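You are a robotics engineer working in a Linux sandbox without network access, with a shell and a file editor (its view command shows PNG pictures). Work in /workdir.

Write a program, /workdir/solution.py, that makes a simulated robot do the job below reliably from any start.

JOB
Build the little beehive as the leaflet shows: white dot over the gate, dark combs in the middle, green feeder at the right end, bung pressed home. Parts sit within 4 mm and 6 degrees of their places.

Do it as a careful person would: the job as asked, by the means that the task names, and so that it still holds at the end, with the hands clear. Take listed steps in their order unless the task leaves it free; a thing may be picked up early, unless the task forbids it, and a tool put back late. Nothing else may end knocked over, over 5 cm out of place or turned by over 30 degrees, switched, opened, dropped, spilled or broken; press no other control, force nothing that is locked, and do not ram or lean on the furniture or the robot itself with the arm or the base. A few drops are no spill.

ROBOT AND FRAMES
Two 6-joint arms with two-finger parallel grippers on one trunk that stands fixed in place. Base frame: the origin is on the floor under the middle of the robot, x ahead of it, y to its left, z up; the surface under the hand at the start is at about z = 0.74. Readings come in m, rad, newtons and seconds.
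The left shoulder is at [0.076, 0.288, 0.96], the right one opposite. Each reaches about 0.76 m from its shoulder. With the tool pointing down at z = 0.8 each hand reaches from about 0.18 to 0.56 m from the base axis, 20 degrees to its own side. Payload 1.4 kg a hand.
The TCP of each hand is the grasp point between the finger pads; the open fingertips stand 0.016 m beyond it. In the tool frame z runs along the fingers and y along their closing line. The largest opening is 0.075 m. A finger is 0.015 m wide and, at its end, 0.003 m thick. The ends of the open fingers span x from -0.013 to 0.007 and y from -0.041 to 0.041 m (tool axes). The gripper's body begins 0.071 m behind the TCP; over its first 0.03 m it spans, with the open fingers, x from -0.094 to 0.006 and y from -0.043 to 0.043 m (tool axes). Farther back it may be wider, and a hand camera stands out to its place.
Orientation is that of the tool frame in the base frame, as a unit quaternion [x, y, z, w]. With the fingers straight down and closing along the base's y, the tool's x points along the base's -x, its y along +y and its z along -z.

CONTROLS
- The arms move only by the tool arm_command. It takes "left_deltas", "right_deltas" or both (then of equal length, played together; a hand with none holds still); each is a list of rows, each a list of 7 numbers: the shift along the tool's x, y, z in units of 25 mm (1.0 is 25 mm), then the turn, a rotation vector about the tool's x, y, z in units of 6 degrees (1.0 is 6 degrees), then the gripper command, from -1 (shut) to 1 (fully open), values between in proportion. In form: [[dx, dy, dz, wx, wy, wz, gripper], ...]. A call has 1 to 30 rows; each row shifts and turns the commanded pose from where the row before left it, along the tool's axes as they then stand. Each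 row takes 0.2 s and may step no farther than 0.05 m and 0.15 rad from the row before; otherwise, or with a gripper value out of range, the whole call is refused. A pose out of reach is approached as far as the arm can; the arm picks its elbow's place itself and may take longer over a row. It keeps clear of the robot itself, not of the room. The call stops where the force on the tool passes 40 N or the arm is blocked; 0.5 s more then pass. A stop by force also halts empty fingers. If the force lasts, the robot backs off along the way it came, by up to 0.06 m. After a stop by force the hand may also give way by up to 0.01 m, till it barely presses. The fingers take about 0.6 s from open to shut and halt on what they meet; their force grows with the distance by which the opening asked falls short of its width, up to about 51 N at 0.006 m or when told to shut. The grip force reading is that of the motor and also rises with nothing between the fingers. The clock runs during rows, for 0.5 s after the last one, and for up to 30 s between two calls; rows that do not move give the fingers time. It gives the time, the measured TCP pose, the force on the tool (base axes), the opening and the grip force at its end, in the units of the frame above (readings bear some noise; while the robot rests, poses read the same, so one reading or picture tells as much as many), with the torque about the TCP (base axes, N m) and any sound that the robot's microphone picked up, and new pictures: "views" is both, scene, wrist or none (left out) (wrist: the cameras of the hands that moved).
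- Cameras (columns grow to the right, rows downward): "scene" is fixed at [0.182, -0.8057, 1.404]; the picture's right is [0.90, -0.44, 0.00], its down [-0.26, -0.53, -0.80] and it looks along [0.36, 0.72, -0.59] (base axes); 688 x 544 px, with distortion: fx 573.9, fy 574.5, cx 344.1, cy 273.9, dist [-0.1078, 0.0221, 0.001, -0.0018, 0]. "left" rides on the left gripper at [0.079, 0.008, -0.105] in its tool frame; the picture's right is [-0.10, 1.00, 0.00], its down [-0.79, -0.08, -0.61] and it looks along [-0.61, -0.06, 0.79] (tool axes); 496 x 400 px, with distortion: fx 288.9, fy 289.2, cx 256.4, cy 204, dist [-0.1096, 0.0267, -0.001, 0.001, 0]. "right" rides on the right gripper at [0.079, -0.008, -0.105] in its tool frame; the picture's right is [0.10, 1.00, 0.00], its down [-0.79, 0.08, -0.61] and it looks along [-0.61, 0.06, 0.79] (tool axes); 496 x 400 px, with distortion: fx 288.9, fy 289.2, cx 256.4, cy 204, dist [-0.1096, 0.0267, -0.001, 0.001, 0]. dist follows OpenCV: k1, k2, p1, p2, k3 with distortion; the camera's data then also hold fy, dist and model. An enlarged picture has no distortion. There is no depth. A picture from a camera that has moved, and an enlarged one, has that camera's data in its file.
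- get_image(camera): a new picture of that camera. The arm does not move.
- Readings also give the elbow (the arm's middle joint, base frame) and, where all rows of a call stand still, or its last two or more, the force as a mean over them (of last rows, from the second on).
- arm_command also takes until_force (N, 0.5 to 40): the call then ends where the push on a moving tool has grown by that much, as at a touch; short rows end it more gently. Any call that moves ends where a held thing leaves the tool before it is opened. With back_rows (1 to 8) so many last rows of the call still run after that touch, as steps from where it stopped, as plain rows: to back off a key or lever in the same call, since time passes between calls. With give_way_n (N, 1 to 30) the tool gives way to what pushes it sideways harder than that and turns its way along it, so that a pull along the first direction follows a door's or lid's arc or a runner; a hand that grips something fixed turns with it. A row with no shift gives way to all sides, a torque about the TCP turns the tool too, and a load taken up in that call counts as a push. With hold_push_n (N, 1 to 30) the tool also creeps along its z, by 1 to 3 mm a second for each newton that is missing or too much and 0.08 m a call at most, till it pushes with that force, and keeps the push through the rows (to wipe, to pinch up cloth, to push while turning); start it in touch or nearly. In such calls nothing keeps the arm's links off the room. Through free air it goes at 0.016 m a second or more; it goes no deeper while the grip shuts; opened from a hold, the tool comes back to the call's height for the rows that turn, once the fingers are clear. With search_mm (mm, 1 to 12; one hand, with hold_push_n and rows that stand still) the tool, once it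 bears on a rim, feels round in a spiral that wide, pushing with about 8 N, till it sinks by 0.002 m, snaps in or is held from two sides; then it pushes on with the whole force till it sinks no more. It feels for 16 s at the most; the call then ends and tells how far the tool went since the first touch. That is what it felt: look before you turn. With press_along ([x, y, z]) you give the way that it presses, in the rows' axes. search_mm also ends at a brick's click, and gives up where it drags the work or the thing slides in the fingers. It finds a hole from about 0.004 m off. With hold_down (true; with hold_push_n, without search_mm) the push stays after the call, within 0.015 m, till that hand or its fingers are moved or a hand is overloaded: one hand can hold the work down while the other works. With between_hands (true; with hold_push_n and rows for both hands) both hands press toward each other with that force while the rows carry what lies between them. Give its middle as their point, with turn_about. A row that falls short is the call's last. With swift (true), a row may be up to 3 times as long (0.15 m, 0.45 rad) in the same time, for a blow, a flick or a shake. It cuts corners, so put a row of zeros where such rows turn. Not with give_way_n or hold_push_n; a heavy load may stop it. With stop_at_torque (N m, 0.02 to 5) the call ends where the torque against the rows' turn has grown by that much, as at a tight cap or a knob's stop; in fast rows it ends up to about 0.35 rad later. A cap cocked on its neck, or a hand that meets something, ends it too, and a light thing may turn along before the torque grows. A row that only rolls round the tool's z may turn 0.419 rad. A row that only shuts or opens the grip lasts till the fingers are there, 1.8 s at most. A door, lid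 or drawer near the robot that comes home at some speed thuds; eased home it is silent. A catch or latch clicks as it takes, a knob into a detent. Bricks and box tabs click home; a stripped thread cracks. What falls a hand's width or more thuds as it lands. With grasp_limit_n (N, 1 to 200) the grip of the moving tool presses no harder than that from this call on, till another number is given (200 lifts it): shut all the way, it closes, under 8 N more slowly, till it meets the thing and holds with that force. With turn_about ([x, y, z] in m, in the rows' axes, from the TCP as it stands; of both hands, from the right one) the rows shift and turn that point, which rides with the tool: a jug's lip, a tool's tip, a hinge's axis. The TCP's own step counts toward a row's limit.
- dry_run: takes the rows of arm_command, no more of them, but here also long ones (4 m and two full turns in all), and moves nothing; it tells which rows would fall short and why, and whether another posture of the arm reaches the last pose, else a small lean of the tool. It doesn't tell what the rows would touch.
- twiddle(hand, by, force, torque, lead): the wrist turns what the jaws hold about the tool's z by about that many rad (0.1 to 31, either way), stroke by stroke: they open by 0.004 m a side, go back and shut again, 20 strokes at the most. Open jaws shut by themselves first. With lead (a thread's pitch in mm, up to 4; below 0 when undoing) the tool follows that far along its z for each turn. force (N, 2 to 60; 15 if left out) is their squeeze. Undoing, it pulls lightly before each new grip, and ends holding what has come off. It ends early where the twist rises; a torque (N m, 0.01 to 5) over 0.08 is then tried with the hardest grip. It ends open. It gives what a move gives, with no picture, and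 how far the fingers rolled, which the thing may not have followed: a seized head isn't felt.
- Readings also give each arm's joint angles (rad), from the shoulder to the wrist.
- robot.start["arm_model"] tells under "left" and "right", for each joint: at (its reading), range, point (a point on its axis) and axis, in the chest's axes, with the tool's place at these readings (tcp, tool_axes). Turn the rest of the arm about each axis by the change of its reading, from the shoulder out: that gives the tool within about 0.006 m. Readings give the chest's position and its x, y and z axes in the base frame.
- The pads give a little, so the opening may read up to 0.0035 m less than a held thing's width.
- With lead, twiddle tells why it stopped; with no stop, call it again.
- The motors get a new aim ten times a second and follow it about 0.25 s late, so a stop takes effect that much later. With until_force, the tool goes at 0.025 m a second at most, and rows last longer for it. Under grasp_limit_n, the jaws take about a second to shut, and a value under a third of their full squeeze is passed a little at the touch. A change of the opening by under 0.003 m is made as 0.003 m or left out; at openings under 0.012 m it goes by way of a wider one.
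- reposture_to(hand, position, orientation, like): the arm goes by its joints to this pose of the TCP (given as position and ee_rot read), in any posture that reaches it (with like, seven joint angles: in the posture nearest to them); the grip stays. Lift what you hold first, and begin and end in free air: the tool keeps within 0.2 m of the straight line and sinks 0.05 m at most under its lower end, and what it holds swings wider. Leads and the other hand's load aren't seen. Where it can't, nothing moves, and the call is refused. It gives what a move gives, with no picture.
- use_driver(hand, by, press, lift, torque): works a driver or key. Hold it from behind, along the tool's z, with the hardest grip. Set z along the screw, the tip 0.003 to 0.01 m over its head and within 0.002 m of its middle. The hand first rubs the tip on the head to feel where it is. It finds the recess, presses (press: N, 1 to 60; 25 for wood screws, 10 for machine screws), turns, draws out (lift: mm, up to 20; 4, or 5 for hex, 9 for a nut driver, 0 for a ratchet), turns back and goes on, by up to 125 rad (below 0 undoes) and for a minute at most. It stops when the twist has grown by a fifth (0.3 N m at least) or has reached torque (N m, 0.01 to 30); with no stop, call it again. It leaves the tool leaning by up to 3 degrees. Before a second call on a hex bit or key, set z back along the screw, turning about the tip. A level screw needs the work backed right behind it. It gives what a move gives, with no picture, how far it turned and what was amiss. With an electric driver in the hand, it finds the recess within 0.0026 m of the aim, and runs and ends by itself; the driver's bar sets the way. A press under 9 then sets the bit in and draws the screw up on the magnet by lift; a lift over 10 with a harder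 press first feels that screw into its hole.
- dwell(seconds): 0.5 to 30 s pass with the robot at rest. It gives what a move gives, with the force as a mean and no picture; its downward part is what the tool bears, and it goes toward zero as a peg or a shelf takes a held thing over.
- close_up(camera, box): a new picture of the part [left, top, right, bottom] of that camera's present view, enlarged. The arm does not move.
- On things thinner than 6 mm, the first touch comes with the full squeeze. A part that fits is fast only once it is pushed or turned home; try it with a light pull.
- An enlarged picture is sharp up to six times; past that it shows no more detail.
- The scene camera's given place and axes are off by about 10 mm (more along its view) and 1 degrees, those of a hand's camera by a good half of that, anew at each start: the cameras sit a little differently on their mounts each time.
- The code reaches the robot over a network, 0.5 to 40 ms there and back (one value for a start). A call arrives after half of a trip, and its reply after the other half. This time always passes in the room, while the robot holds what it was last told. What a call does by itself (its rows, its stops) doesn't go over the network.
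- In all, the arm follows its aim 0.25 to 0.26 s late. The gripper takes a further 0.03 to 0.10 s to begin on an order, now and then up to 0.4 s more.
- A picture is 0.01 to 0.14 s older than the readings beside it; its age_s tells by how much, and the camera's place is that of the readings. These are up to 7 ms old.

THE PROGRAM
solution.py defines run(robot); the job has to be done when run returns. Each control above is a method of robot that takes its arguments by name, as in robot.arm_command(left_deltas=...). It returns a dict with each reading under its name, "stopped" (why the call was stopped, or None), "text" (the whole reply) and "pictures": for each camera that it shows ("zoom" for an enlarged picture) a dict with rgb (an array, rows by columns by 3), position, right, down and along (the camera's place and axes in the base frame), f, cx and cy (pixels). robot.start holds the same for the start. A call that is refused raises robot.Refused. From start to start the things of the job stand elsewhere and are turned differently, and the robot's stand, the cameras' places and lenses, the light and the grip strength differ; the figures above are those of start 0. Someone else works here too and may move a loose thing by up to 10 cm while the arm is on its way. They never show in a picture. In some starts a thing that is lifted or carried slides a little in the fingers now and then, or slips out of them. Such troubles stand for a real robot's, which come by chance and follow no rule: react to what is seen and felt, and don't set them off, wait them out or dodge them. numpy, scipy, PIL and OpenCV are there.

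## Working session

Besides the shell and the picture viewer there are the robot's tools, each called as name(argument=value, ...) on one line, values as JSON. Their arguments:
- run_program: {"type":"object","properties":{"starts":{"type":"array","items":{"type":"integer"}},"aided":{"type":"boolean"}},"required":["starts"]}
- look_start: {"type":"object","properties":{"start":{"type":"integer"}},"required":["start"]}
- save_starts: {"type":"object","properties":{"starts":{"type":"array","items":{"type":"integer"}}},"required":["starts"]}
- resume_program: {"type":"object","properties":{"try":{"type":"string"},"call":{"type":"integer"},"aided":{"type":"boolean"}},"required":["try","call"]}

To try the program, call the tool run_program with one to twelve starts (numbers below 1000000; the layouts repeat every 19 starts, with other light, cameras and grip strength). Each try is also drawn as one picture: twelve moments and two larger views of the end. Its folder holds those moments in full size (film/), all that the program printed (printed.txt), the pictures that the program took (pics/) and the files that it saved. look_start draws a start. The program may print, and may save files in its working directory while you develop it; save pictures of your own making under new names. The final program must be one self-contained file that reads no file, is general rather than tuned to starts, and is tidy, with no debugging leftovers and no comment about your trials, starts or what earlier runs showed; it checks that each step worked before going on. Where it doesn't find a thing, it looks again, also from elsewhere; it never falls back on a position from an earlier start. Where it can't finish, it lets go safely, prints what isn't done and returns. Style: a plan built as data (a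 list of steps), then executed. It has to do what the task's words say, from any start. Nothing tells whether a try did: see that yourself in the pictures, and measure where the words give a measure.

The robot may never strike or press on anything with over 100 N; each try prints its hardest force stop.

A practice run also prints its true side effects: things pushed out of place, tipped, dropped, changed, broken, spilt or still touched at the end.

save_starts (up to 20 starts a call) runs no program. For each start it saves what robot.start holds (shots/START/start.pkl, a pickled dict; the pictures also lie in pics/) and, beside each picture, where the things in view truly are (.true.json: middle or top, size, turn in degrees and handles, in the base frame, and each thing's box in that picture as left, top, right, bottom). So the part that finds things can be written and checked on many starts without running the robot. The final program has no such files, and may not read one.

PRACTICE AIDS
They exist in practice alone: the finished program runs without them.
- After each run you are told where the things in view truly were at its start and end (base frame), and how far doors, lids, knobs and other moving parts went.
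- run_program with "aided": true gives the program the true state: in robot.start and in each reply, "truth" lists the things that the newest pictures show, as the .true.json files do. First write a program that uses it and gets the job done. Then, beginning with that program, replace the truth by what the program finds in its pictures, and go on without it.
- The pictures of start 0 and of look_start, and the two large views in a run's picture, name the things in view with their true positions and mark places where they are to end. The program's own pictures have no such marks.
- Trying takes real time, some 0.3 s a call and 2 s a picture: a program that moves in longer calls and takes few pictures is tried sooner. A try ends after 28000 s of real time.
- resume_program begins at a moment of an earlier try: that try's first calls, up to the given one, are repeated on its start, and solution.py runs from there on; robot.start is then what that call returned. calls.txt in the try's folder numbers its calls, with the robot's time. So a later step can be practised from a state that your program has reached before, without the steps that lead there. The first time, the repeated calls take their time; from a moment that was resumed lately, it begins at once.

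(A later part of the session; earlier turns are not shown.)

```bash
cd /workdir/dev; cat s4_arm.py s5_find.py
```

```text
from s3_see import *  #dev
import itertools

# ---------------------------------------------------------------- arms

OPEN = 0.075
CHOICES = np.array(list(itertools.product((0.0, 1.0), repeat=6)))
STIFFNESS = np.array([80.0, 80, 80, 10, 10, 10])
FLEX = 0.16  # how far the links give under a load, as a share of what the motors give
MASSES = ((1.4, 2), (1.2, 3), (0.4, 4), (0.9, 6))  # of each link, and how many joints bear it
LANDING = np.array([0.0010, 0.0025, 0.0025, 0.0022, 0.002, 0.002])  # how exactly each joint can be moved
MOST_URGE = np.array([0.008, 0.018, 0.018, 0.03, 0.03, 0.03])


class Mishap(Exception):
    """Something did not go as expected; the step is looked at anew."""


class Astray(Mishap):
    def __init__(self, part):
        super().__init__(f"the {part.name} is not where it was")
        self.part = part


def read_pose(reading, side):
    return pose(reading[side + "_position"], Rotation.from_quat(reading[side + "_ee_rot"]).as_matrix())


def camera_pose(picture):
    axes = np.c_[picture["right"], picture["down"], picture["along"]]
    return pose(picture["position"], Rotation.from_matrix(axes).as_matrix())


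def miss_of(T, goal):
    """The shift and turn, in the room's axes, that would take a pose to the goal."""
    return np.r_[goal[:3, 3] - T[:3, 3], rotvec(goal[:3, :3] @ T[:3, :3].T)]


class Servo:
    """Learns by how much the aims of an arm's joints must lead them, and where the commanded pose really is.

    State: per joint a bias, a dry friction, a friction that grows with the torque and a passing error;
    then the shift and turn of the commanded pose, and the weight in the hand.
    """
    PASSING, OFFSET, LOAD = slice(18, 24), slice(24, 30), 30

    def __init__(self, side, q):
        self.side = side
        self.x = np.r_[0, 2, -3, 0, 0, 0, 5, 6, 12, 8, 10.5, 11, 0, 140, 40, 60, 80, 0, np.zeros(13)] / 1000
        self.P = np.diag(np.r_[1.5, [4] * 5, 1.5, 3, 3, 3, 2, 2, 0, [35] * 4, 0, np.zeros(13)] ** 2) / 1e6
        self.restart(q)

    def forget(self, where, sigma):
        self.x[where] = self.P[where] = self.P[:, where] = 0.0
        self.P[where, where] = np.diag(np.square(sigma)) if np.ndim(sigma) else sigma ** 2

    def restart(self, q):
        """The commanded pose is the measured one."""
        self.forget(self.OFFSET, [0.0015] * 3 + [0.004] * 3)
        self.command, self.sense = fk(self.side, q), np.zeros(6)
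        self.pivot = pose(self.command[:3, 3])

    def bear(self, weight):
        self.forget(self.LOAD, 0.25 * weight)
        self.x[self.LOAD] = weight

    def offset(self):
        return self.pivot @ nudge(self.x[self.OFFSET]) @ inv(self.pivot)

    def aim(self):
        return ik(self.side, self.offset() @ self.command)[0]

    def rows(self, aim):
        """The steps of the commanded pose that lead to this aim."""
        goal = inv(self.offset()) @ fk(self.side, aim)
        length, angle = gap(self.command, goal)
        parts = int(max(length / 0.048, angle / 0.145)) + 1
        stops, self.command = [blend(self.command, goal, k / parts) for k in range(parts + 1)], goal
        return [twist(a, b) for a, b in zip(stops, stops[1:])]

    def terms(self, q, lever):
        """The lead per unit of each state; `lever` is the lead per newton in the hand."""
        T, points, axes = chain(self.side, q)
        middles = [*(points[1:4] + points[2:5]) / 2, apply(T, (-0.044, 0, -0.1))]
        torque = sum(9.81 * mass * np.cross(axes, middle - points)[:, 2] * (np.arange(6) < joints)
                     for middle, (mass, joints) in zip(middles, MASSES))
        strain = np.abs(torque / STIFFNESS + self.x[self.LOAD] * lever)
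        return np.c_[np.eye(6), np.diag(self.sense), np.diag(self.sense * strain), np.eye(6), np.zeros((6, 6)), lever]

    def pass_by(self, change):
        keep = np.ones(len(self.x))
        keep[self.PASSING] = np.exp(-np.abs(change) / 0.15 - np.linalg.norm(change) / 1.0)
        self.x, self.P = self.x * keep, self.P * keep * keep[:, None] + np.diag((1 - keep ** 2) * 0.003 ** 2)

    def urge(self, more):
        """Leads joints that stuck by that much more."""
        self.x[self.PASSING] = np.clip(self.x[self.PASSING] + more, -MOST_URGE, MOST_URGE)
        self.P[self.PASSING, self.PASSING] += np.diag(more ** 2)

    def learn(self, aim, q, lever, moved):
        H = self.terms(q, lever)
        surprise, J = (aim - q - H @ self.x)[moved], jacobian(self.side, aim)
        back = np.linalg.solve(J.T @ J + 1e-5 * np.eye(6), J.T)
        H[:, self.OFFSET] = -back @ adjoint(inv(pose(fk(self.side, aim)[:3, 3])) @ self.pivot)
        H, loose = H[moved], 0.0007 * back[moved, :3]
        S = H @ self.P @ H.T + loose @ loose.T + 0.0022 ** 2 * np.eye(len(H))
        S += np.diag(np.maximum(surprise ** 2 / 4 - np.diag(S), 0))
        K = np.linalg.solve(S, H @ self.P).T
        self.x, self.P = self.x + K @ surprise, self.P - K @ S @ K.T


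class Arm(Body):
    """A hand at its true pose; it learns how far its readings are off."""

    def __init__(self, side, robot, belief, on_reply):
        mount = inv(read_pose(robot.start, side)) @ camera_pose(robot.start["pictures"][side])
        super().__init__(side)
        self.side, self.robot, self.belief, self.on_reply = side, robot, belief, on_reply
        self.error = np.zeros(18)  # joint offsets; shift and tilt of the shoulder; a passing error of the hand
        self.camera = Body(side + " camera", None, mount, self)
        self.fingers = [Body("finger", finger_shape(sign), None, self) for sign in (-1, 1)]
        self.limbs = [Body("limb", link_shape(*size)) for size in LIMBS]
        self.q, self.held = joints_of(side, robot.start[side + "_joint angles"]), None
        self.servo, self.flex = Servo(side, self.q), np.zeros(6)
        usual = ik(side, pose(shoulder(side) + [0.35, 0, -0.1], tool_axes(0)))[0]
        mix = np.eye(18)
        mix[6:9, :6] = -jacobian(side, usual)[:3]
        sigma = np.r_[0.008, 0.012, 0.012, 0.055, 0.035, 0.05, [0.004] * 3, [0.007] * 3, [0.001] * 3, [0.003] * 3]
        belief.reset(self, mix @ np.diag(sigma ** 2) @ mix.T)
        self.read(robot.start)
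        self.opening = self.gap
        self.calibrate(View(robot.start["pictures"][side], self.camera))

    def calibrate(self, view):
        """Finds how the camera really sits on the hand from where it shows the fingers."""
        given, cov, tried = self.camera.local, spread((5, 5, 9), 0.45), []
        for shift in itertools.product((-0.006, 0, 0.006), (-0.007, 0, 0.007), (-0.012, 0, 0.012)):
            self.camera.local = given @ pose(shift)
            share, count, _ = Fit([view], self.fingers, self.fingers, [self.camera], cov).run(56).quality()
            tried.append((share * count / (count + 20), self.camera.local[:3, 3]))
        self.camera.local = pose(max(tried, key=lambda each: each[0])[1], given[:3, :3])
        self.belief.reset(self.camera, cov)
        self.belief.absorb(self.belief.fit([view], self.fingers, self.fingers, 12))
        self.belief.fade(self.camera, np.ones(6), spread(0.4, 0.05))
        self.shape = palm_shape(self.camera.local)

    def base(self):
        at = pose(shoulder(self.side))
        return at @ nudge(self.error[6:12]) @ inv(at)

    def pose_at(self, q):
        return self.base() @ fk(self.side, q + self.error[:6] + self.flex) @ nudge(self.error[12:])

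    def joints_for(self, T):
        return ik(self.side, inv(self.base()) @ T @ inv(nudge(self.error[12:])), self.error[:6] + self.flex)

    def joints_at(self, q):
        """Points on the joints from the shoulder to the wrist."""
        return apply(self.base(), chain(self.side, q + self.error[:6])[1][..., 1:5, :])

    def link(self):
        turn = np.kron(np.eye(2), self.local[:3, :3].T)
        return np.hstack([turn @ jacobian(self.side, self.q + self.error[:6]),
                          adjoint(inv(self.local) @ pose(shoulder(self.side))), np.eye(6)])

    def correct(self, change, found):
        self.error = self.error + change
        if found is not None:
            self.error[12:] = 0
            self.error[12:] = twist(self.pose_at(self.q), found)
        self.local = self.pose_at(self.q)

    def read(self, reading):
        side, before = self.side, self.q
        q = joints_of(side, reading[side + "_joint angles"])
        weight = np.array([7.0, 7, 7, 1, 1, 1])
        J, miss = jacobian(side, q) * weight[:, None], miss_of(fk(side, q), read_pose(reading, side)) * weight
        self.q = q + np.linalg.solve(J.T @ J + np.eye(6), J.T @ miss)
        self.gap = reading[side + "_finger_gap"]
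        moved = np.linalg.norm(self.q - before)
        if moved > 0.002:
            self.servo.pass_by(self.q - before)
            keep = math.exp(-moved / 0.6)
            self.error[12:] *= keep
            self.unsettle((1 - keep ** 2) * spread(1.0, 0.2) + spread(0.2, 0.04), keep)
        self.flex = -FLEX * self.effort(self.q, self.servo.x[Servo.LOAD] * UP)
        self.local = self.pose_at(self.q)
        for finger, sign in zip(self.fingers, (-1, 1)):
            finger.local = pose((0, sign * self.gap / 2, 0))
        points, across = self.joints_at(self.q), rz(self.q[0])[:, 1]
        for limb, a, b in zip(self.limbs, points, points[1:]):
            limb.local = pose(a, np.c_[np.cross(across, unit(b - a)), across, unit(b - a)])

    def effort(self, q, force):
        """How far the aim must lead each joint to put a force on what the hand holds."""
        T, points, axes = chain(self.side, q + self.error[:6])
        middle = T[:3, 3] if self.held is None else apply(T @ self.held.local, self.held.shape.centre)
        return np.cross(axes, middle - points) @ force / STIFFNESS

    def bodies(self):
        return [self] + self.fingers + self.limbs

    def unsettle(self, cov, keep=1.0):
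        """Adds to the doubt about where the hand is just now."""
        full = np.zeros((18, 18))
        full[12:, 12:] = cov
        self.belief.fade(self, np.r_[np.ones(12), np.full(6, keep)], full)

    def send(self, aims):
        """Plays joint aims as rows."""
        fingers = np.clip(2 * self.opening / OPEN - 1, -1, 1)
        rows = [[*(d[:3] / 0.025), *(d[3:] / math.radians(6)), fingers] for aim in aims for d in self.servo.rows(aim)]
        for first in range(0, len(rows), 30):
            reply = self.reply = self.robot.arm_command(**{self.side + "_deltas": np.array(rows[first:first + 30]).tolist()})
            self.on_reply(reply)
            if reply["stopped"]:
                self.servo.restart(self.q)
                raise Mishap(reply["stopped"])

    def led(self, q, push=0.0):
        """The aim that brings the joints to these readings, and then presses down with so many newtons."""
        lever = self.effort(q, UP)
        return np.clip(q + self.servo.terms(q, lever) @ self.servo.x - push * lever, LOW + 0.012, HIGH - 0.012)

    def learn(self, aim, sense):
        """Learns from the joints that were drawn to where they are, in this sense, by this aim."""
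        if min(aim[2], self.q[2]) > BEND + 0.2:
            self.servo.sense = sense
            self.servo.learn(aim, self.q, self.effort(self.q, UP), sense != 0)
            self.servo.sense = np.zeros(6)

    def arrive(self, aims, q):
        """Plays aims that lead to these joint readings, waits, and takes the strain off; tells the aim at rest."""
        self.servo.sense = np.zeros(6)
        rest = self.led(q)
        self.send(aims + [aims[-1], aims[-1], (aims[-1] + rest) / 2, rest])
        return rest

    def follow(self, path, learn=True):
        """Goes through joint readings, one a row, aiming ahead of each joint by its friction."""
        start, last, aims = self.q, self.q, []
        for q in path:
            self.servo.sense = np.clip(self.servo.sense + (q - last) / 0.002, -1, 1)
            aims.append(self.led(q))
            last = q
        sense = np.trunc(1.1 * self.servo.sense) * (np.abs(path - start).max(0) > 0.004)
        self.arrive(aims, last)
        if learn:
            self.learn(aims[-1], sense)

    def glide(self, goal, step=0.012, learn=True):
        """Goes straight to a pose."""
        length, angle = gap(self.T, goal)
        n = int(max(length, angle / 3) / step) + 2
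        q, margin = self.joints_for(np.array([blend(self.T, goal, (k + 1) / n) for k in range(n)]))
        if margin.min() < -0.06:
            raise Mishap("out of reach")
        self.follow(q, learn)

    def motions(self, offset):
        """How each joint moves a pose that rides on the hand."""
        J = jacobian(self.side, self.q + self.error[:6])
        J[:3] += np.cross(J[3:].T, self.T[:3, :3] @ offset[:3, 3]).T
        return J

    def settle(self, goal, within, offset=np.eye(4), tries=8, hover=0.0):
        """Brings a pose that rides on the hand to the goal, moving no more joints than is worth it.

        With `hover` it stays that far above, on the arc along which the shoulder alone will dip it to the goal.
        """
        within = np.r_[np.array(within[:3]) / 1000, np.radians(within[3:])]
        axes = np.kron(np.eye(2), rz(-yaw_of(goal)) if goal[2, 2] > 0.9 else rz(-self.q[0] + self.q[5])) / within[:, None]
        more = np.zeros(6)
        if self.joints_for(shifted(goal, hover * UP) @ inv(offset))[1] < -0.03:
            raise Mishap("out of reach")
        for left in range(tries, -1, -1):
            J, before, shear = self.motions(offset), self.q, np.eye(6)
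            if hover:
                shear[:, 2] = np.where(np.arange(6) == 2, 1.0, -J[:, 1] / J[2, 1])
            miss = axes @ (shear @ miss_of(self.T @ offset, goal) + np.r_[hover * UP, 0, 0, 0])
            if np.abs(miss).max() < 1 or not left:
                return np.abs(miss).max()
            A = (axes @ shear @ J) * CHOICES[:, None]
            steps = np.linalg.solve(A.transpose(0, 2, 1) @ A + 400 * np.eye(6), (miss @ A)[..., None])
            cost = ((miss - (A @ steps)[..., 0]) ** 2).sum(1) + ((A * LANDING) ** 2).sum((1, 2)) + 0.02 * CHOICES.sum(1)
            step = np.clip(steps[1 + cost[1:].argmin(), :, 0], -0.1, 0.1)
            sense = self.servo.sense = np.sign(np.round(step, 6))
            aim = self.led(before + step)
            rest = self.arrive([(aim + self.servo.aim()) / 2, aim], before + step)
            moved = self.q - before
            slid = (np.abs(moved) > 0.004) & (moved * sense <= 0)
            stuck = (moved * sense < 0.3 * np.abs(step)) & ~slid
            self.learn(np.where(slid, rest, aim), np.where(slid, np.sign(moved), sense * ~stuck))
            more = stuck * np.minimum(0.5 * (np.abs(step) + more) + 1.3 * LANDING, MOST_URGE / 2)
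            self.servo.urge(more * sense)

    def ease_to(self, aim, step=0.025, back=False):
        last = self.servo.aim()
        way = list(np.linspace(last, aim, int(np.abs(aim - last).max() / step) + 3)[1:]) + [aim]
        self.send(way + (way[::-1] + [last] if back else []))

    def dip(self, q, offset, depth):
        """Lowers a pose that rides on the hand by the shoulder alone; friction holds the other joints."""
        self.servo.sense = np.eye(6)[1]
        self.ease_to(self.led(q - depth / self.motions(offset)[2, 1] * self.servo.sense), 0.015)

    def press(self, force, q):
        """Presses down on what the hand bears on at these joint readings."""
        self.servo.sense = np.clip(-force * self.effort(q, UP) / 0.004, -1, 1)
        self.ease_to(self.led(q, force * (1 + FLEX)))

    def push(self, force, q):
        """Presses like that for a moment only."""
        self.servo.sense = np.clip(-force * self.effort(q, UP) / 0.004, -1, 1)
        aim = self.led(q, force * (1 + FLEX))
        self.ease_to(aim, max(0.04, np.abs(aim - self.servo.aim()).max() / 9), back=True)

    def relax(self, q, weight=0.0):
        """Rests at these joint readings."""
        self.servo.sense = np.zeros(6)
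        self.servo.bear(weight)
        self.ease_to(self.led(q), 0.04)

    def grip(self, opening):
        self.opening = opening
        self.send([self.servo.aim()] * 3)
from s4_arm import *  #dev

# ---------------------------------------------------------------- searching pictures by colour

# Lit and shaded looks of each material beside the table: log(red/green), log(blue/green), log(green), and their spreads.
LOOKS = np.array([
    (TABLE, 0, 0, -0.03, 0.05, 0.06, 0.25), (TABLE, -0.03, 0.02, -0.5, 0.06, 0.07, 0.25),
    (PINE, -0.03, -0.07, 0.46, 0.06, 0.07, 0.14), (PINE, 0.04, -0.2, 0, 0.06, 0.07, 0.3),
    (CORK, 0.08, -0.22, -0.2, 0.08, 0.08, 0.4), (BLUE, -0.6, 0.5, -0.05, 0.13, 0.13, 0.6),
    (YELLOW, -0.06, -0.43, 0.5, 0.07, 0.1, 0.2), (YELLOW, 0.03, -0.65, 0.05, 0.08, 0.12, 0.35),
    (RED, 1.05, 0.05, -1, 0.25, 0.15, 0.5), (GREEN, -0.79, -0.25, 0.29, 0.15, 0.12, 0.3),
    (GREEN, -0.6, -0.3, -0.7, 0.2, 0.15, 0.7), (DARK, 0.22, -0.03, -0.66, 0.08, 0.08, 0.25),
    (DARK, 0.26, -0.18, -1.5, 0.15, 0.15, 0.45), (TEAK, 0.28, -0.2, -0.3, 0.09, 0.07, 0.35),
    (WHITE, -0.14, 0.19, 0.5, 0.07, 0.08, 0.28), (WAX, 0.12, -0.56, -0.6, 0.1, 0.15, 0.55),
    (ANY, -0.32, 0.19, -0.2, 0.06, 0.05, 0.5)])
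MIDDLE, REACH = np.array([0.64, 0.05]), np.array([0.4, 0.66])  # the area in which things may stand


def pixels(lo, hi, step):
    return np.stack(np.meshgrid(np.arange(lo[0], hi[0], step), np.arange(lo[1], hi[1], step)), -1)


def on_table(eye, rays):
    return eye + rays * ((TABLE_Z - eye[2]) / np.minimum(rays[:, 2:], -0.02))


class Colours:
    """Which material each pixel of a view shows, and where the known things leave that unexplained."""
    STEP = 2

    def __init__(self, view, clutter):
        self.view, self.eye = view, view.camera.T[:3, 3]
        uv = pixels((0, 0), view.size, self.STEP)
        self.size, self.uv = uv.shape[:2], uv.reshape(-1, 2)
        rays, colour = view.rays(self.uv), view.soft[::self.STEP, ::self.STEP].reshape(-1, 3)
        hidden = cast(self.eye, rays, clutter)[0].reshape(self.size).astype(np.float32)
        self.hidden = cv2.erode(hidden, np.ones((5, 5))).ravel()
        xy = on_table(self.eye, rays)[:, :2]
        bare = (np.abs(xy - MIDDLE) < REACH - 0.1).all(1) & np.isinf(self.hidden) & (suits(tones(colour), TABLE) > 0.6)
        c = np.log(colour + 12) - np.log((np.median(colour[bare], 0) if bare.sum() > 300 else [138, 120, 97]) + np.array(12))
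        c = np.c_[c[:, 0] - c[:, 1], c[:, 2] - c[:, 1], c[:, 1]]
        like = np.zeros((BAR + 1, len(c)), np.float32)
        for stuff, *look in LOOKS:
            like[int(stuff)] = np.maximum(like[int(stuff)], np.exp(-0.5 * (((c - look[:3]) / look[3:]) ** 2).sum(1)))
        self.like = like / (like.max(0) + 0.02)
        self.like[BAR] = self.like[[PINE, GREEN, DARK]].max(0)
        self.like[ANY] = 0.4
        top = cv2.erode((self.like[TABLE] > 0.8).reshape(self.size).astype(np.uint8), np.ones((4, 4))).ravel() > 0
        top &= (np.abs(xy - MIDDLE) < REACH + 0.08).all(1)
        self.table = np.r_[xy[top], MIDDLE + 0.05 * np.eye(3, 2)]
        self.rim = ConvexHull(self.table).equations

    def explain(self, known):
        """Counts what the known bodies cover as explained, but for where their colours are wrong."""
        self.eye = self.view.camera.T[:3, 3]
        t, stuff, _, _ = cast(self.eye, self.view.rays(self.uv), known)
        self.near = np.minimum(t + 0.01, self.hidden)
        self.gain = self.like - np.maximum(self.like[stuff, np.arange(len(t))], 0.4)
        self.gain[ANY], self.gain[TABLE] = 0.0, 0.6 * np.where(np.isinf(t), self.gain[TABLE], 0.0)

    def lookup(self, P):
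        """The pixels of points (..., 3), and whether they are in sight."""
        uv, z = self.view.project(P)
        cell = np.clip(np.rint(uv / self.STEP).astype(int), 0, np.array(self.size[::-1]) - 1)
        index = cell[..., 1] * self.size[1] + cell[..., 0]
        return index, self.view.inside(uv, 0) & (z > 0.02) & (np.linalg.norm(P - self.eye, axis=-1) < self.near[index])

    def rate(self, P, stuff):
        """For points (..., n, 3): how much better their materials suit the picture than what is known."""
        index, seen = self.lookup(P)
        return self.gain[stuff, index] * seen

    def template(self, group, T):
        """Points that the view would show of a body with its riders at a pose, and of the table round them.

        Gives the points, their materials and the area that each stands for.
        """
        group[0].T = T
        corners = np.vstack([apply(body.T, body.shape.corners) for body in group])
        axes = np.linalg.svd([corners.mean(0) - self.eye])[2]
        Q = (corners - self.eye) @ axes.T
        lo, hi = (Q[:, 1:] / Q[:, :1]).min(0), (Q[:, 1:] / Q[:, :1]).max(0)
        step = math.sqrt(np.prod(hi - lo)) / 22
        grid = pixels(lo - 3 * step, hi + 3 * step, step)
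        rays = unit(np.insert(grid.reshape(-1, 2), 0, 1.0, axis=1) @ axes) * np.sign(Q[0, 0])
        t, stuff, _, who = cast(self.eye, rays, group)
        near = cv2.dilate((who >= 0).reshape(grid.shape[:2]).astype(np.uint8), np.ones((5, 5))).ravel() > 0
        P = np.where((who >= 0)[:, None], self.eye + np.minimum(t, 9)[:, None] * rays, on_table(self.eye, rays))
        return P[near], np.where(who >= 0, stuff, TABLE)[near], (step * Q[:, 0].mean()) ** 2

    def score(self, group):
        """The mean gain over what is in sight of a body and its riders, and the share that is in sight."""
        P, stuff, _ = self.template(group, group[0].T)
        seen = self.lookup(P[stuff > TABLE])[1]
        return self.rate(P, stuff).sum() / max(seen.sum(), 1), seen.sum() / max(len(seen), 1)

    def candidates(self, group, rest, turns, centre, reach, count=3):
        """The likeliest poses, with their gains, of a body that stands as `rest` does within reach of a point."""
        step = max(0.008, group[0].shape.radius / 9)
        grid = np.pad(pixels(centre - reach, centre + reach, step).reshape(-1, 2), ((0, 0), (0, 1)))
        uv, z = self.view.project(grid + TABLE_Z * UP)
        beyond = (grid[:, :2] @ self.rim[:, :2].T + self.rim[:, 2]).max(1)
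        grid = grid[self.view.inside(uv, 0) & (z > 0.05) & (beyond < 5 * step)]
        if not len(grid):
            return []

        def gains(at, yaw, shifts, most):
            P, stuff, area = self.template(group, flat(*at, yaw) @ rest)
            few = np.random.default_rng(0).permutation(len(P))[:most]
            return area * len(P) * self.rate(P[few] + shifts[:, None], stuff[few]).mean(1)

        yaws = np.arange(0, 2 * math.pi / turns - 0.01, math.radians(20))
        rough, tiles = np.zeros((len(yaws), len(grid))), (grid - grid.min(0)) // (0.28, 0.45, 1) @ (1, 10, 0)
        for tile in tiles == np.unique(tiles)[:, None]:
            middle = grid[tile].mean(0)
            rough[:, tile] = [gains(middle, yaw, grid[tile] - middle, 170) for yaw in yaws]
        found, near = [], np.pad(pixels((-2, -2), (2.1, 2.1), 0.5).reshape(-1, 2), ((0, 0), (0, 1))) * step
        for _ in range(count):
            k, peak = np.unravel_index(rough.argmax(), rough.shape)
            if rough[k, peak] <= 0:
                break
            rough[:, np.linalg.norm(grid - grid[peak], axis=1) < 4 * step] = 0
            turned = yaws[k] + np.radians([-16, -8, 0, 8, 16])
            fine = np.array([gains(grid[peak], yaw, near, 600) for yaw in turned])
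            k, best = np.unravel_index(fine.argmax(), fine.shape)
            found.append((fine.max(), flat(*(grid[peak] + near[best]), turned[k]) @ rest))
        return sorted(found, key=lambda option: -option[0])
```

```bash
cd /workdir/dev; cat s6_plan.py
```

```text
from s5_find import *  #dev

# ---------------------------------------------------------------- the parts, and how to hold them

LEANS = (12, 25, 35, 45, 54, 62, 70)
ROUND = range(0, 360, 20)
LIFT, SLIDE = False, True
TIP = (3, 0, 12)


def hand_spheres(opening):
    """Centres and radii of spheres that cover a hand."""
    body = [(-44, 0, -120, 33), (-44, 0, -165, 36), (-44, 0, -225, 42), (10, 0, -114, 10), (35, 0, -114, 10), (60, 0, -114, 11)]
    body += [(x, y, z, 8) for x, z in ((85.5, -106.5), (88.5, -123.5), (78.5, -116.5), (95.5, -113.5)) for y in (-12, 12)]
    body += [(x, y, -78, 17) for x in (-82, -44, -7) for y in (-29, 0, 29)]
    finger = [(-55, 13, -50, 9), (0, 13, -50, 9), (-38, 8, -30, 6.5), (2, 8, -30, 6.5)]
    tip = [(-22, 3.3, -12, 3.3), (5, 3.3, -12, 3.3), (-13, 2.5, 0, 2.5), (5, 2.5, 0, 2.5), (-3.5, 1.5, 14, 1.5), (5.4, 1.5, 14, 1.5)]
    rows = np.array(body + [(x, s * (y + 500 * opening), z, r) for x, y, z, r in finger + tip for s in (-1, 1)]) / 1000
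    return rows[:, :3], rows[:, 3]


CENTRES, RADII = hand_spheres(0)
FINGERS = CENTRES[:, 2] > -0.06
RADII, COUNTS = RADII + np.where(FINGERS, -0.003, 0.002), np.where(FINGERS, 2.0, 1.0)


def distances(P, bodies, far=0.07):
    """How far points are from the nearest body, up to `far`."""
    flat_P = P.reshape(-1, 3)
    d = np.full(len(flat_P), far)
    low = np.nonzero(flat_P[:, 2] < max([apply(b.T, b.shape.corners)[:, 2].max() for b in bodies] + [-9]) + far)[0]
    x, y, z = flat_P[low].T.copy()
    for body in bodies:
        box = apply(body.T, body.shape.corners)
        (x0, y0, z0), (x1, y1, z1) = box.min(0) - far, box.max(0) + far
        near = low[(x > x0) & (x < x1) & (y > y0) & (y < y1) & (z > z0) & (z < z1)]
        for chunk in np.array_split(near, len(near) // 20000 + 1) if len(near) else ():
            d[chunk] = np.minimum(d[chunk], body.shape.depth(apply(inv(body.T), flat_P[chunk])))
    return d.reshape(P.shape[:-1])


def carried(T, P):
    """Points (..., n, 3) that ride on poses (..., 4, 4)."""
    return P @ np.swapaxes(T[..., :3, :3], -1, -2) + T[..., None, :3, 3]


def raised(T, height):
    T = T.copy()
    T[..., 2, 3] += height
    return T


def crowding(clear):
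    """The cost of passing this close to something."""
    return np.where(clear < 0, np.inf, 2.5 * np.maximum(1 - clear / 0.014, 0) ** 2)


class Kind:
    """A sort of part: its shape, how many ways round it looks the same, its weight, and its grasps.

    Each spot is (point, headings, width, opening, cost, whether the part may only be slid), in mm and degrees;
    `pad` is the point between the fingers that goes there.
    """

    def __init__(self, shape, turns=1, weight=0.0, rise=0.03, spots=(), pad=(0, 0, 0), passable=False, skews=()):
        self.shape, self.turns, self.weight, self.rise, self.skews = shape, turns, weight, rise, skews
        self.round = turns > 2
        size = shape.hi - shape.lo
        grid = [np.linspace(a, b, int(n / 0.022) + 2) for a, b, n in zip(shape.lo, shape.hi, size)]
        P = np.stack(np.meshgrid(*grid), -1).reshape(-1, 3)
        self.skin = P[((P == shape.lo) | (P == shape.hi)).any(1)]
        rows = [(pose(np.array(point) / 1000, tool_axes(*np.radians([heading, lean]))) @ pose(np.array(pad) / -1000),
                 width / 1000, opening / 1000, cost + (lean / 48) ** 2, slide)
                for point, headings, width, opening, cost, slide in spots for heading in headings for lean in LEANS]
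        if rows:
            G, width, opening, cost, slide = (np.array(column) for column in zip(*rows))
            spheres = np.array([hand_spheres(each)[0] for each in opening])
            P = carried(G, spheres)
            own = np.min([distances(P + UP * h, [Body("", shape, np.eye(4))]) for h in (0, 0.02, 0.045)], 0) - RADII
            cost = cost + crowding(own[:, ~FINGERS].min(1))
            ok = np.isfinite(cost)
            self.G, self.width, self.opening, self.cost, self.slide, self.spheres, P = (
                each[ok] for each in (G, width, opening, cost, slide, spheres, P))
            apart = np.array([(np.linalg.norm(p[:, None] - P[:, None], axis=3) - RADII - RADII[:, None]).min((1, 2))
                              for p in P]) if passable else None
            self.clash = None if apart is None else crowding(0.5 * (apart - 0.016))

    def unlike(self, G):
        """How far each grasp is from this one."""
        return ((self.G - G) ** 2).sum((1, 2)) / 0.05 + ((self.G - G)[:, :3, 3] ** 2).sum(1) / 0.02 ** 2

    def nearest(self, G):
        return self.unlike(G).argmin()

    def copies(self, T):
        """The poses in which the part looks the same."""
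        return np.array([T @ flat(0, 0, 0, 2 * math.pi * k / self.turns) for k in range(self.turns)])


def frame_kind(shape):
    spots = [((0, y, 99), (h,), 18, 31, (y / 36) ** 2, LIFT)
             for h in (90, -90) for y in np.sign(h) * np.array([-42, -28, -14, 0, 20])]
    return Kind(shape, 2, 0.8, 0.11, spots, passable=True)


def make_kinds():
    posts = [((x, -68, 36), (0, 90, 180, 270), 20, 42, 0, LIFT) for x in (-34, 34)]
    rails = [((x, 96.6, 36), (0, 180), 11, 34, 1, SLIDE) for x in (-70, 0, 70)]
    rails += [((x, y, 36), (90, 270), 11, 34, 1, SLIDE) for x in (-124.8, 124.8) for y in (-15, 50)]
    walls = [((x, y, 100), (0, 180), 14, 40, (x / 40) ** 2, LIFT) for x in (-68, -34, 0, 34, 68) for y in (-66, 66)]
    walls += [((x, y, 98), (90, 270), 14, 40, 3 + abs(y) / 20, LIFT) for x in (-111, 111) for y in (-30, 0, 30)]
    handle = [((x, 0, 85), (0, 180), 20, 46, (x / 30) ** 2, LIFT) for x in (-32, -16, 0, 16, 32)]
    handle += [((x, 0, 93), (0, 180), 20, 46, 0, SLIDE) for x in (-24, 0, 24)]
    return {
        "floor": Kind(floor_shape(), 1, 3.5, 0.025, posts + rails),
        "gate": Kind(gate_shape(), 2, 0.2, 0.035, [((x, 0, 36), (0, 180), 8, 32, abs(x) / 8, LIFT) for x in (-12, 0, 12)]),
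        "box": Kind(box_shape(), 1, 3.6, 0.05, walls),
        "comb": frame_kind(frame_shape(DARK, 9.9)),
        "foundation": frame_kind(frame_shape(PINE, 1)),
        "feeder": frame_kind(feeder_shape()),
        "crown board": Kind(crown_shape(), 2, 1.3, 0.03, [((0, 0, 15), ROUND, 52, 75, 0, LIFT)], TIP),
        "bung": Kind(bung_shape(), len(ROUND), 0.2, 0.04, [((0, 0, 22), ROUND, 38, 64, 0, LIFT)], TIP),
        "roof": Kind(roof_shape(), 2, 3.5, 0.075, handle, passable=True, skews=(15, 28, 40, 50)),
        "frame": Kind(any_frame_shape(), 2),
        "rack": Kind(rack_shape(), 2), "gate block": Kind(holder_shape(), 2), "leaflet": Kind(leaflet_shape())}


class Part(Body):
    def __init__(self, name, kind, T):
        super().__init__(name, kind.shape, T)
        self.kind, self.snapped, self.pushes, self.haunts = kind, False, 0, []
        self.sureness = 0.0 if name in ("floor", "box") else np.inf  # that it is not the other way round


# ---------------------------------------------------------------- planning

HANDS = tuple(SIDE)
REGRASP, HANDOVER = 9.0, 6.0


def spacing(T, shape, bodies):
    """The least gap, seen from above, between a shape's outline at poses (..., 4, 4) and the bodies' outlines."""
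    mine = carried(T, shape.corners)[..., :2]
    least = np.full(T.shape[:-2], 1.0)
    for body in bodies:
        theirs = apply(body.T, body.shape.corners)[:, :2]
        axes = np.concatenate([np.broadcast_to(body.T[:2, :3], T[..., :2, :3].shape), T[..., :2, :3]], -1)
        axes = axes / np.maximum(np.linalg.norm(axes, axis=-2, keepdims=True), 0.3)
        a, b = mine @ axes, theirs @ axes
        apart = np.maximum(a.min(-2) - b.max(-2), b.min(-2) - a.max(-2))
        least = np.minimum(least, np.where(np.linalg.norm(axes, axis=-2) > 0.9, apart, -1).max(-1))
    return least


def level_poses(x, y, z, yaw):
    x, y, z, yaw = np.broadcast_arrays(x, y, z, yaw)
    T = np.tile(np.eye(4), x.shape + (1, 1))
    T[..., 0, 0], T[..., 0, 1], T[..., 1, 0], T[..., 1, 1] = np.cos(yaw), -np.sin(yaw), np.sin(yaw), np.cos(yaw)
    T[..., :3, 3] = np.stack([x, y, z], -1)
    return T


class Planner:
    """Chooses grasps, resting places on the way and the hive's site, from what the arms can reach."""

    def __init__(self, arms, room, parts):
        self.arms, self.room, self.parts, self.rng = arms, room, parts, np.random.default_rng(0)
        self.table, self.shunned = None, {}

    def map_table(self, seen):
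        """Notes the area that the things stand on and, from the points seen of it, where the table begins."""
        used = np.vstack([apply(part.T, part.shape.corners)[:, :2] for part in self.parts])
        self.table = ConvexHull(used).equations
        near = min(np.percentile(seen[:, 0], 0.1), used[:, 0].min()) - 0.015
        self.room[0].local = pose((max(near - self.room[0].shape.lo[0], 0.0), 0, 0))

    def others(self, part):
        """The parts that stay behind when this one is taken."""
        return [other for other in self.parts if part not in other.line() and not isinstance(other.line()[-1], Arm)]

    def on_table(self, T, shape):
        """Whether the shape keeps to the area that the things stood on at first, which is surely table."""
        P = carried(T, shape.corners)[..., :2]
        return (P @ self.table[:, :2].T + self.table[:, 2]).max((-1, -2)) < 0.02

    def holding(self, kind, stations, bodies, rise, itself=(), spheres=None):
        """The cost [station, hand, grasp] of holding a part at each station, and of lifting it straight up."""
        T = (stations[:, None] if stations.ndim == 3 else stations) @ kind.G
        cost, above = np.empty((len(T), 2, len(kind.G))), raised(T, np.where(kind.slide, 0.03, max(rise, 0.04)))
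        for h, hand in enumerate(HANDS):
            margin = self.arms[hand].joints_for(T)[1]
            ok = margin > 0.02
            margin[ok] = np.minimum(margin[ok], self.arms[hand].joints_for(above[ok])[1] + 0.02)
            cost[:, h] = np.where(margin > 0.02, 3 * np.maximum(1 - margin / 0.3, 0) ** 2 + 200 * np.maximum(0.07 - margin, 0), np.inf)
        s, g = np.nonzero(np.isfinite(cost).any(1))
        P = carried(T[s, g], kind.spheres[g] if spheres is None else spheres)
        d = np.minimum(distances(P, bodies), distances(P + 0.035 * UP, bodies))
        d = np.minimum(d, distances(P, itself) + np.where(FINGERS, -0.002, 0.008))
        cost[s, :, g] += crowding(((d - RADII) * COUNTS).min(1))[:, None]
        return cost + kind.cost / 2

    def slidable(self, start, stations, shape, bodies):
        """Whether a part can be slid straight from its pose to each station."""
        t = np.linspace(0.15, 0.85, 6)[:, None]
        turn = wrap(np.arctan2(stations[:, 1, 0], stations[:, 0, 0]) - yaw_of(start))
        p = start[:3, 3] + t[..., None] * (stations[:, :3, 3] - start[:3, 3])
        way = level_poses(p[..., 0], p[..., 1], TABLE_Z, yaw_of(start) + t * turn)
        return (spacing(way, shape, bodies) > min(0.004, spacing(start, shape, bodies))).all(0)

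    def picking(self, part, starts):
        """The cost [hand, grasp] of taking a part, and the turn by which the closing fingers are to set it straight."""
        kind, others = part.kind, self.others(part)
        cost = self.holding(kind, starts, others + self.room, kind.rise).min(0)
        skew = np.zeros(cost.shape)
        for angle in np.radians([s * a for a in kind.skews for s in (-1, 1)]):
            turned = np.array([[start @ pose(p) @ flat(0, 0, 0, angle) @ pose(-p) for p in kind.G[:, :3, 3]] for start in starts])
            wide = self.holding(kind, turned, others + self.room, kind.rise, [part], hand_spheres(OPEN)[0])
            room = spacing(turned, kind.shape, others)[:, None]
            wide = (wide + np.where(room > -0.012, 200 * np.maximum(0.008 - room, 0), np.inf)).min(0) + 2 + 6 * abs(angle)
            cost, skew = np.minimum(cost, wide), np.where(wide < cost, angle, skew)
        return cost + self.shunned.get(part, 0.0), skew

    def shun(self, part, hand, g):
        """Makes a grasp that failed, and those much like it, less attractive."""
        alike = np.exp(-part.kind.unlike(part.kind.G[g]))
        self.shunned[part] = self.shunned.get(part, 0.0) + 2.5 * np.outer(np.array(HANDS) == hand, alike)

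    def table_stations(self, part, count):
        """Free places on the table near a part, upright."""
        n = 6000
        x, y = (part.T[:2, 3] + self.rng.normal(size=(n, 2)) * self.rng.uniform(0.02, 0.16, (n, 1))).T
        T = level_poses(x, y, TABLE_Z, self.rng.uniform(0, 2 * math.pi, n))
        return T[self.on_table(T, part.shape) & (spacing(T, part.shape, self.others(part)) > 0.02)][:count]

    def air_stations(self, part):
        """Places between the two arms where a part may change hands."""
        T = level_poses(*np.meshgrid((0.35, 0.4, 0.45), (-0.06, 0, 0.06), (0.87, 0.92, 0.96), np.radians(range(0, 360, 20))))
        T = T.reshape(-1, 4, 4)
        return T[distances(carried(T, part.kind.skin), self.others(part) + self.room).min(1) > 0.04]

    def ways(self, part, starts, far):
        """All ways of coming to hold a part: rounds of (cost [hand, grasp], the moves that lead to each)."""
        kind, others = part.kind, self.others(part)
        if isinstance(part.parent, Arm):
            cost = np.full((2, len(kind.G)), np.inf)
            cost[HANDS.index(part.parent.side), kind.nearest(inv(part.local))] = 0.0
            rounds = [(cost, lambda h, g: [])]
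        else:
            cost, skew = self.picking(part, starts)
            rounds = [(cost, lambda h, g: [("take", HANDS[h], g, skew[h, g])])]
        if not far:
            return rounds
        table = self.table_stations(part, 260)
        at_table = self.holding(kind, table, others + self.room, kind.rise)
        stuck = np.where(kind.slide & ~self.slidable(part.T, table, kind.shape, others)[:, None], np.inf, 0)[:, None]
        moved = 8 * np.linalg.norm(table[:, :2, 3] - part.T[:2, 3], axis=1)

        def regrasp(cost, moves, extra):
            down = (cost + at_table + extra).reshape(len(table), -1)
            up = (down.min(1) + moved + REGRASP)[:, None, None] + at_table

            def trace(h, g):
                s = up[:, h, g].argmin()
                return moves(*np.unravel_index(down[s].argmin(), cost.shape)) + [("put", table[s]), ("take", HANDS[h], g, 0)]
            return up.min(0), trace

        def handover(cost, moves):
            across = (cost + at_air)[:, ::-1, :, None] + kind.clash + at_air[:, :, None, :] + HANDOVER

            def trace(h, g):
                s, first = np.unravel_index(across[:, h, :, g].argmin(), across[:, h, :, g].shape)
                return moves(1 - h, first) + [("pass", air[s], HANDS[h], g)]
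            return across.min((0, 2)), trace

        if len(table):
            rounds.append(regrasp(*rounds[0], stuck))
            rounds.append(regrasp(*rounds[1], 0.0))
        if kind.clash is not None:
            air = self.air_stations(part)
            at_air = self.holding(kind, air, others + self.room, 0.0) + np.where(kind.slide, np.inf, 0)
            rounds += [handover(*each) for each in rounds] if len(air) else []
        return rounds

    def route(self, part, goal, afresh=False):
        """The cheapest list of moves that brings a part to its goal, or None; `afresh` asks for another grasp."""
        kind, others = part.kind, self.others(part)
        goals = kind.copies(goal)
        placing = self.holding(kind, goals, others + self.room, kind.rise, spheres=hand_spheres(kind.width.max())[0])
        placing += np.where(kind.slide & (goal[2, 3] > TABLE_Z + 0.005), np.inf, 0)
        stuck = np.where(kind.slide & ~self.slidable(part.T, goals, kind.shape, others)[:, None], np.inf, 0)[:, None]
        for far in (False, True):
            rounds = self.ways(part, part.T[None], far)
            total = np.array([cost + placing + (stuck if k == 0 else 0) for k, (cost, _) in enumerate(rounds)])
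            total[0] += 30 * afresh
            if total.min() < (np.inf if far else REGRASP):
                k, s, h, g = np.unravel_index(total.argmin(), total.shape)
                self.last = total.min()  #dev
                return rounds[k][1](h, g) + [("put", goals[s])]
        return None

    def site(self, jobs):
        """Where to build: the pose of the floor from which all (part, place on the floor) are easiest to do."""
        floor = jobs[0][0]
        ways = [[cost for cost, _ in self.ways(part, part.kind.copies(part.T), not part.kind.round)] for part, _ in jobs]

        def free(spots, most):
            T = level_poses(*spots.T[:2], TABLE_Z, spots[:, 2])
            T = T[self.on_table(T, floor.shape)]
            return T[spacing(T, floor.shape, self.others(floor)) > 0.008][:most]

        def best(sites, count, hindered=True):
            return sites[np.argsort(self.toil(sites, jobs, ways, hindered))[:count]]

        spots = self.rng.uniform((0.42, -0.15, -math.pi), (0.76, 0.3, math.pi), (300000, 3))
        sites = free(spots[np.argsort(spots[:, 0] + self.rng.exponential(0.15, len(spots)))], 2500)
        sites = best(best(np.concatenate([floor.T[None], sites]), 80, False), 5)
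        for _ in range(3):
            spots = np.array([(*site[:2, 3], yaw_of(site)) for site in sites] * 100)
            sites = best(np.concatenate([sites, free(spots + self.rng.normal(size=spots.shape) * (0.008, 0.008, 0.07), 40)]), 5)
        return sites[0]

    def toil(self, sites, jobs, ways, hindered):
        """The cost of building at each site; `hindered` counts in how the hive there hinders taking the parts."""
        floor = jobs[0][0]
        built, waiting = [], self.others(floor)
        total = 3 * np.maximum(1 - spacing(sites, floor.shape, waiting) / 0.03, 0) ** 2
        for (part, place), (direct, *roundabout) in zip(jobs, ways):
            kind, waiting = part.kind, [other for other in waiting if other is not part]
            roundabout = np.minimum(np.min(roundabout + [direct + 30], 0), 60.0)
            if part is floor:
                stuck = kind.slide & ~self.slidable(part.T, sites, kind.shape, waiting)[:, None]
                direct = direct + np.where(stuck, np.inf, 0)[:, None]
            elif hindered:
                P = carried(np.linalg.inv(sites)[:, None] @ part.T @ kind.G, kind.spheres)
                free, direct = direct.min(), direct + crowding(((distances(P, built) - RADII) * COUNTS).min(-1))[:, None]
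                roundabout = roundabout + np.minimum(direct.min((1, 2), keepdims=True), 99) - min(free, 99)
            inside = crowding((distances(carried(place @ kind.G, kind.spheres), built) - RADII)[:, ~FINGERS].min(1))
            placing = self.holding(kind, sites @ place, waiting + self.room, kind.rise) + inside
            placing += np.where(kind.slide & (part is not floor), np.inf, 0)
            stays = (sites == part.T).all((1, 2))
            total += np.where(stays, 0.0, np.minimum((np.minimum(direct, roundabout) + placing).min((1, 2)), 200))
            built.append(Body("", part.shape, place))
            self.detail = (self.detail if len(built) > 1 else []) + [total.copy()]  #dev
        self.best, self.detail = total.min(), np.diff(np.array(self.detail)[:, total.argmin()], prepend=0)  #dev
        return total

    def figure(self, arm, q):
        """Centres and radii of spheres that cover an arm at joint readings (..., 6)."""
        centres, radii = hand_spheres(arm.gap if arm.held else max(arm.gap, arm.opening))
        elbow, wrist = np.moveaxis(arm.joints_at(q)[..., 1:3, :], -2, 0)
        forearm = np.stack([elbow + t * (wrist - elbow) for t in (0, 0.25, 0.5, 0.75, 1)], -2)
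        return np.concatenate([carried(arm.pose_at(q), centres), forearm], -2), np.r_[radii, np.full(5, 0.055)]

    def clearance(self, arm):
        """How far a hand, with what it holds, is from the things on the table."""
        P, radii = self.figure(arm, arm.q)
        if arm.held:
            P, radii = np.r_[P, apply(arm.held.T, arm.held.kind.skin)], np.r_[radii, np.zeros(len(arm.held.kind.skin))]
        return (distances(P, self.others(arm.held) + self.room[:1]) - radii).min()

    def refuge(self, arm):
        """The nearest place on the table where the hand can put down what it holds."""
        part = arm.held
        table = self.table_stations(part, 260)
        cost = self.holding(part.kind, table, self.others(part) + self.room, 0.0)
        cost = cost[:, HANDS.index(arm.side), part.kind.nearest(inv(part.local))]
        if not np.isfinite(cost).any():
            raise Mishap(f"no room for the {part.name}")
        return table[(cost + 8 * np.linalg.norm(table[:, :2, 3] - part.T[:2, 3], axis=1)).argmin()]

    def parking(self, arm, eye):
        """Joint readings at which an arm is out of the way, and hides little of the table from the scene camera."""
        side = SIDE[arm.side]
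        T = np.array([pose(shoulder(arm.side) + [r * math.cos(a), r * math.sin(a), z], tool_axes(a + roll, lean))
                      for a in side * np.radians([15, 35, 55, 75, 95]) for r in (0.22, 0.28) for z in (0.0, 0.05)
                      for lean in (0.1, 0.4) for roll in (-1.2, 0, 1.2)])
        q, margin = arm.joints_for(T)
        P, radii = self.figure(arm, q)
        rays = unit(np.pad(pixels((0.3, -0.45), (0.9, 0.6), 0.04).reshape(-1, 2), ((0, 0), (0, 1))) + TABLE_Z * UP - eye)
        aside = ((P - eye) ** 2).sum(-1)[..., None] - ((P - eye) @ rays.T) ** 2
        hidden = (aside < (radii[:, None] + 0.01) ** 2).any(1).mean(1)
        clear = (distances(P, self.room) - radii).min(1)
        return q[(hidden + 0.012 * np.abs(q[:, [0, 5]]).sum(1) + (margin < 0.15) + (clear < 0.02)).argmin()]

    def path(self, arm, goal, slide=False):
        """Joint readings, one a row, that lead to the goal's clear of everything, keeping a held part level."""
        held, start = arm.held, arm.q
        bodies = self.others(held) + self.room + self.arms[OTHER[arm.side]].bodies()
        other = self.arms[OTHER[arm.side]].held
        bodies += [] if other in (None, held) else [other]
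        ends = arm.pose_at(np.array([start, goal]))
        ups = held.local[:3, 2] if held else None
        t = np.linspace(0, 4, 33)
        hats = np.maximum(1 - np.abs(t[:, None] - np.arange(5)), 0)

        def trace(knots):
            """Knots (..., 3, 6) hold the progress, a shift, a turn and a lean, on top of the straight way in joints."""
            u = hats[:, 1:4] @ knots[..., :1] + hats[:, 4:]
            bump = hats[:, 1:4] @ knots[..., 1:]
            T = arm.pose_at(start + u * (goal - start))
            if held:
                want = unit((1 - u) * (ends[0, :3, :3] @ ups) + u * (ends[1, :3, :3] @ ups))
                turn = Rotation.from_rotvec(np.cross(T[..., :3, :3] @ ups, want).reshape(-1, 3))
                T[..., :3, :3] = turn.as_matrix().reshape(T[..., :3, :3].shape) @ T[..., :3, :3]
            else:
                T[..., :3, :3] = T[..., :3, :3] @ Rotation.from_rotvec(bump.reshape(-1, 5)[:, 4:] * [0, 1, 0]).as_matrix().reshape(T[..., :3, :3].shape)
            T[..., :3, :3] = level_poses(0, 0, 0, bump[..., 3])[..., :3, :3] @ T[..., :3, :3]
            T[..., :3, 3] += bump[..., :3]
            if slide:
                T[..., 2, 3] = ends[0, 2, 3] + u[..., 0] * (ends[1, 2, 3] - ends[0, 2, 3])
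            q, margin = arm.joints_for(T)
            P, radii = self.figure(arm, q)
            clear = (distances(P, bodies) - radii).min(-1)
            if held:
                skin = carried(T @ held.local, held.kind.skin)
                clear = np.minimum(clear, distances(skin, [b for b in bodies if not (slide and b is self.room[0])]).min(-1))
            steps = np.linalg.norm(np.diff(T[..., :3, 3], axis=-2), axis=-1) + 0.12 * np.abs(np.diff(q, axis=-2)).max(-1)
            gone = np.pad(np.cumsum(steps, -1), [(0, 0)] * (steps.ndim - 1) + [(1, 0)])
            slope = 0.0 if slide else 0.2
            need = np.minimum(clear[..., :1] + slope * gone, clear[..., -1:] + slope * (gone[..., -1:] - gone))
            need = np.minimum(need - 0.003, 0.003 if slide else 0.016)
            reach = np.minimum(0.05, np.minimum(margin[..., :1], margin[..., -1:]) - 0.01)
            wrong = np.maximum(need - clear, 0) + 0.2 * np.maximum(reach - margin, 0) + np.maximum(steps.max(-1) - 0.09, 0)[..., None]
            near = (np.maximum(1 - clear[..., 1:] / 0.035, 0) ** 2 * steps).sum(-1)
            return gone[..., -1] + 4 * near + 60 * wrong.sum(-1), wrong.max(-1), q, gone, clear

        best = np.zeros((3, 6))
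        best[:, 0] = (0.25, 0.5, 0.75)
        cost, wrong, q, gone, clear = trace(best)
        sigma = np.array([0.15, 0.05, 0.05, 0.05, 0.2, 0.2]) * (0.4 if slide else 1.0)
        for attempt in range(14):
            if wrong <= 0 and (cost < 1.35 * gone[-1] or attempt >= 4):
                break
            scale = self.rng.uniform(0.1, 1.0 if attempt % 4 < 2 else 0.4, (40, 1, 1))
            knots = best + sigma * scale * (self.rng.normal(size=(40, 3, 6)) + self.rng.normal(size=(40, 1, 6)))
            if attempt == 0:
                knots[:20, :, 0] = (0.02, 0.5, 0.98)
                knots[:20, :, 3] = np.linspace(0.02, 0.17, 20)[:, None]
                knots[:20:2, :, [1, 2, 4, 5]] = 0
            knots[..., 0] = np.clip(knots[..., 0], 0, 1)
            tried = trace(knots)
            k = tried[0].argmin()
            if tried[0][k] < cost:
                best, (cost, wrong, q, gone, clear) = knots[k], (each[k] for each in tried)
        if wrong > 0.004:
            raise Mishap("no free way")
        pace = np.minimum(np.clip(0.9 * clear, 0.014, 0.045), 0.012 + 0.35 * np.minimum(gone, gone[-1] - gone))
        rows = np.r_[0, np.cumsum(np.diff(gone) / pace[1:] + 1e-9)]
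        at = np.linspace(0, rows[-1], int(rows[-1]) + 3)[1:]
        return np.stack([np.interp(at, rows, each) for each in q.T], -1)
```

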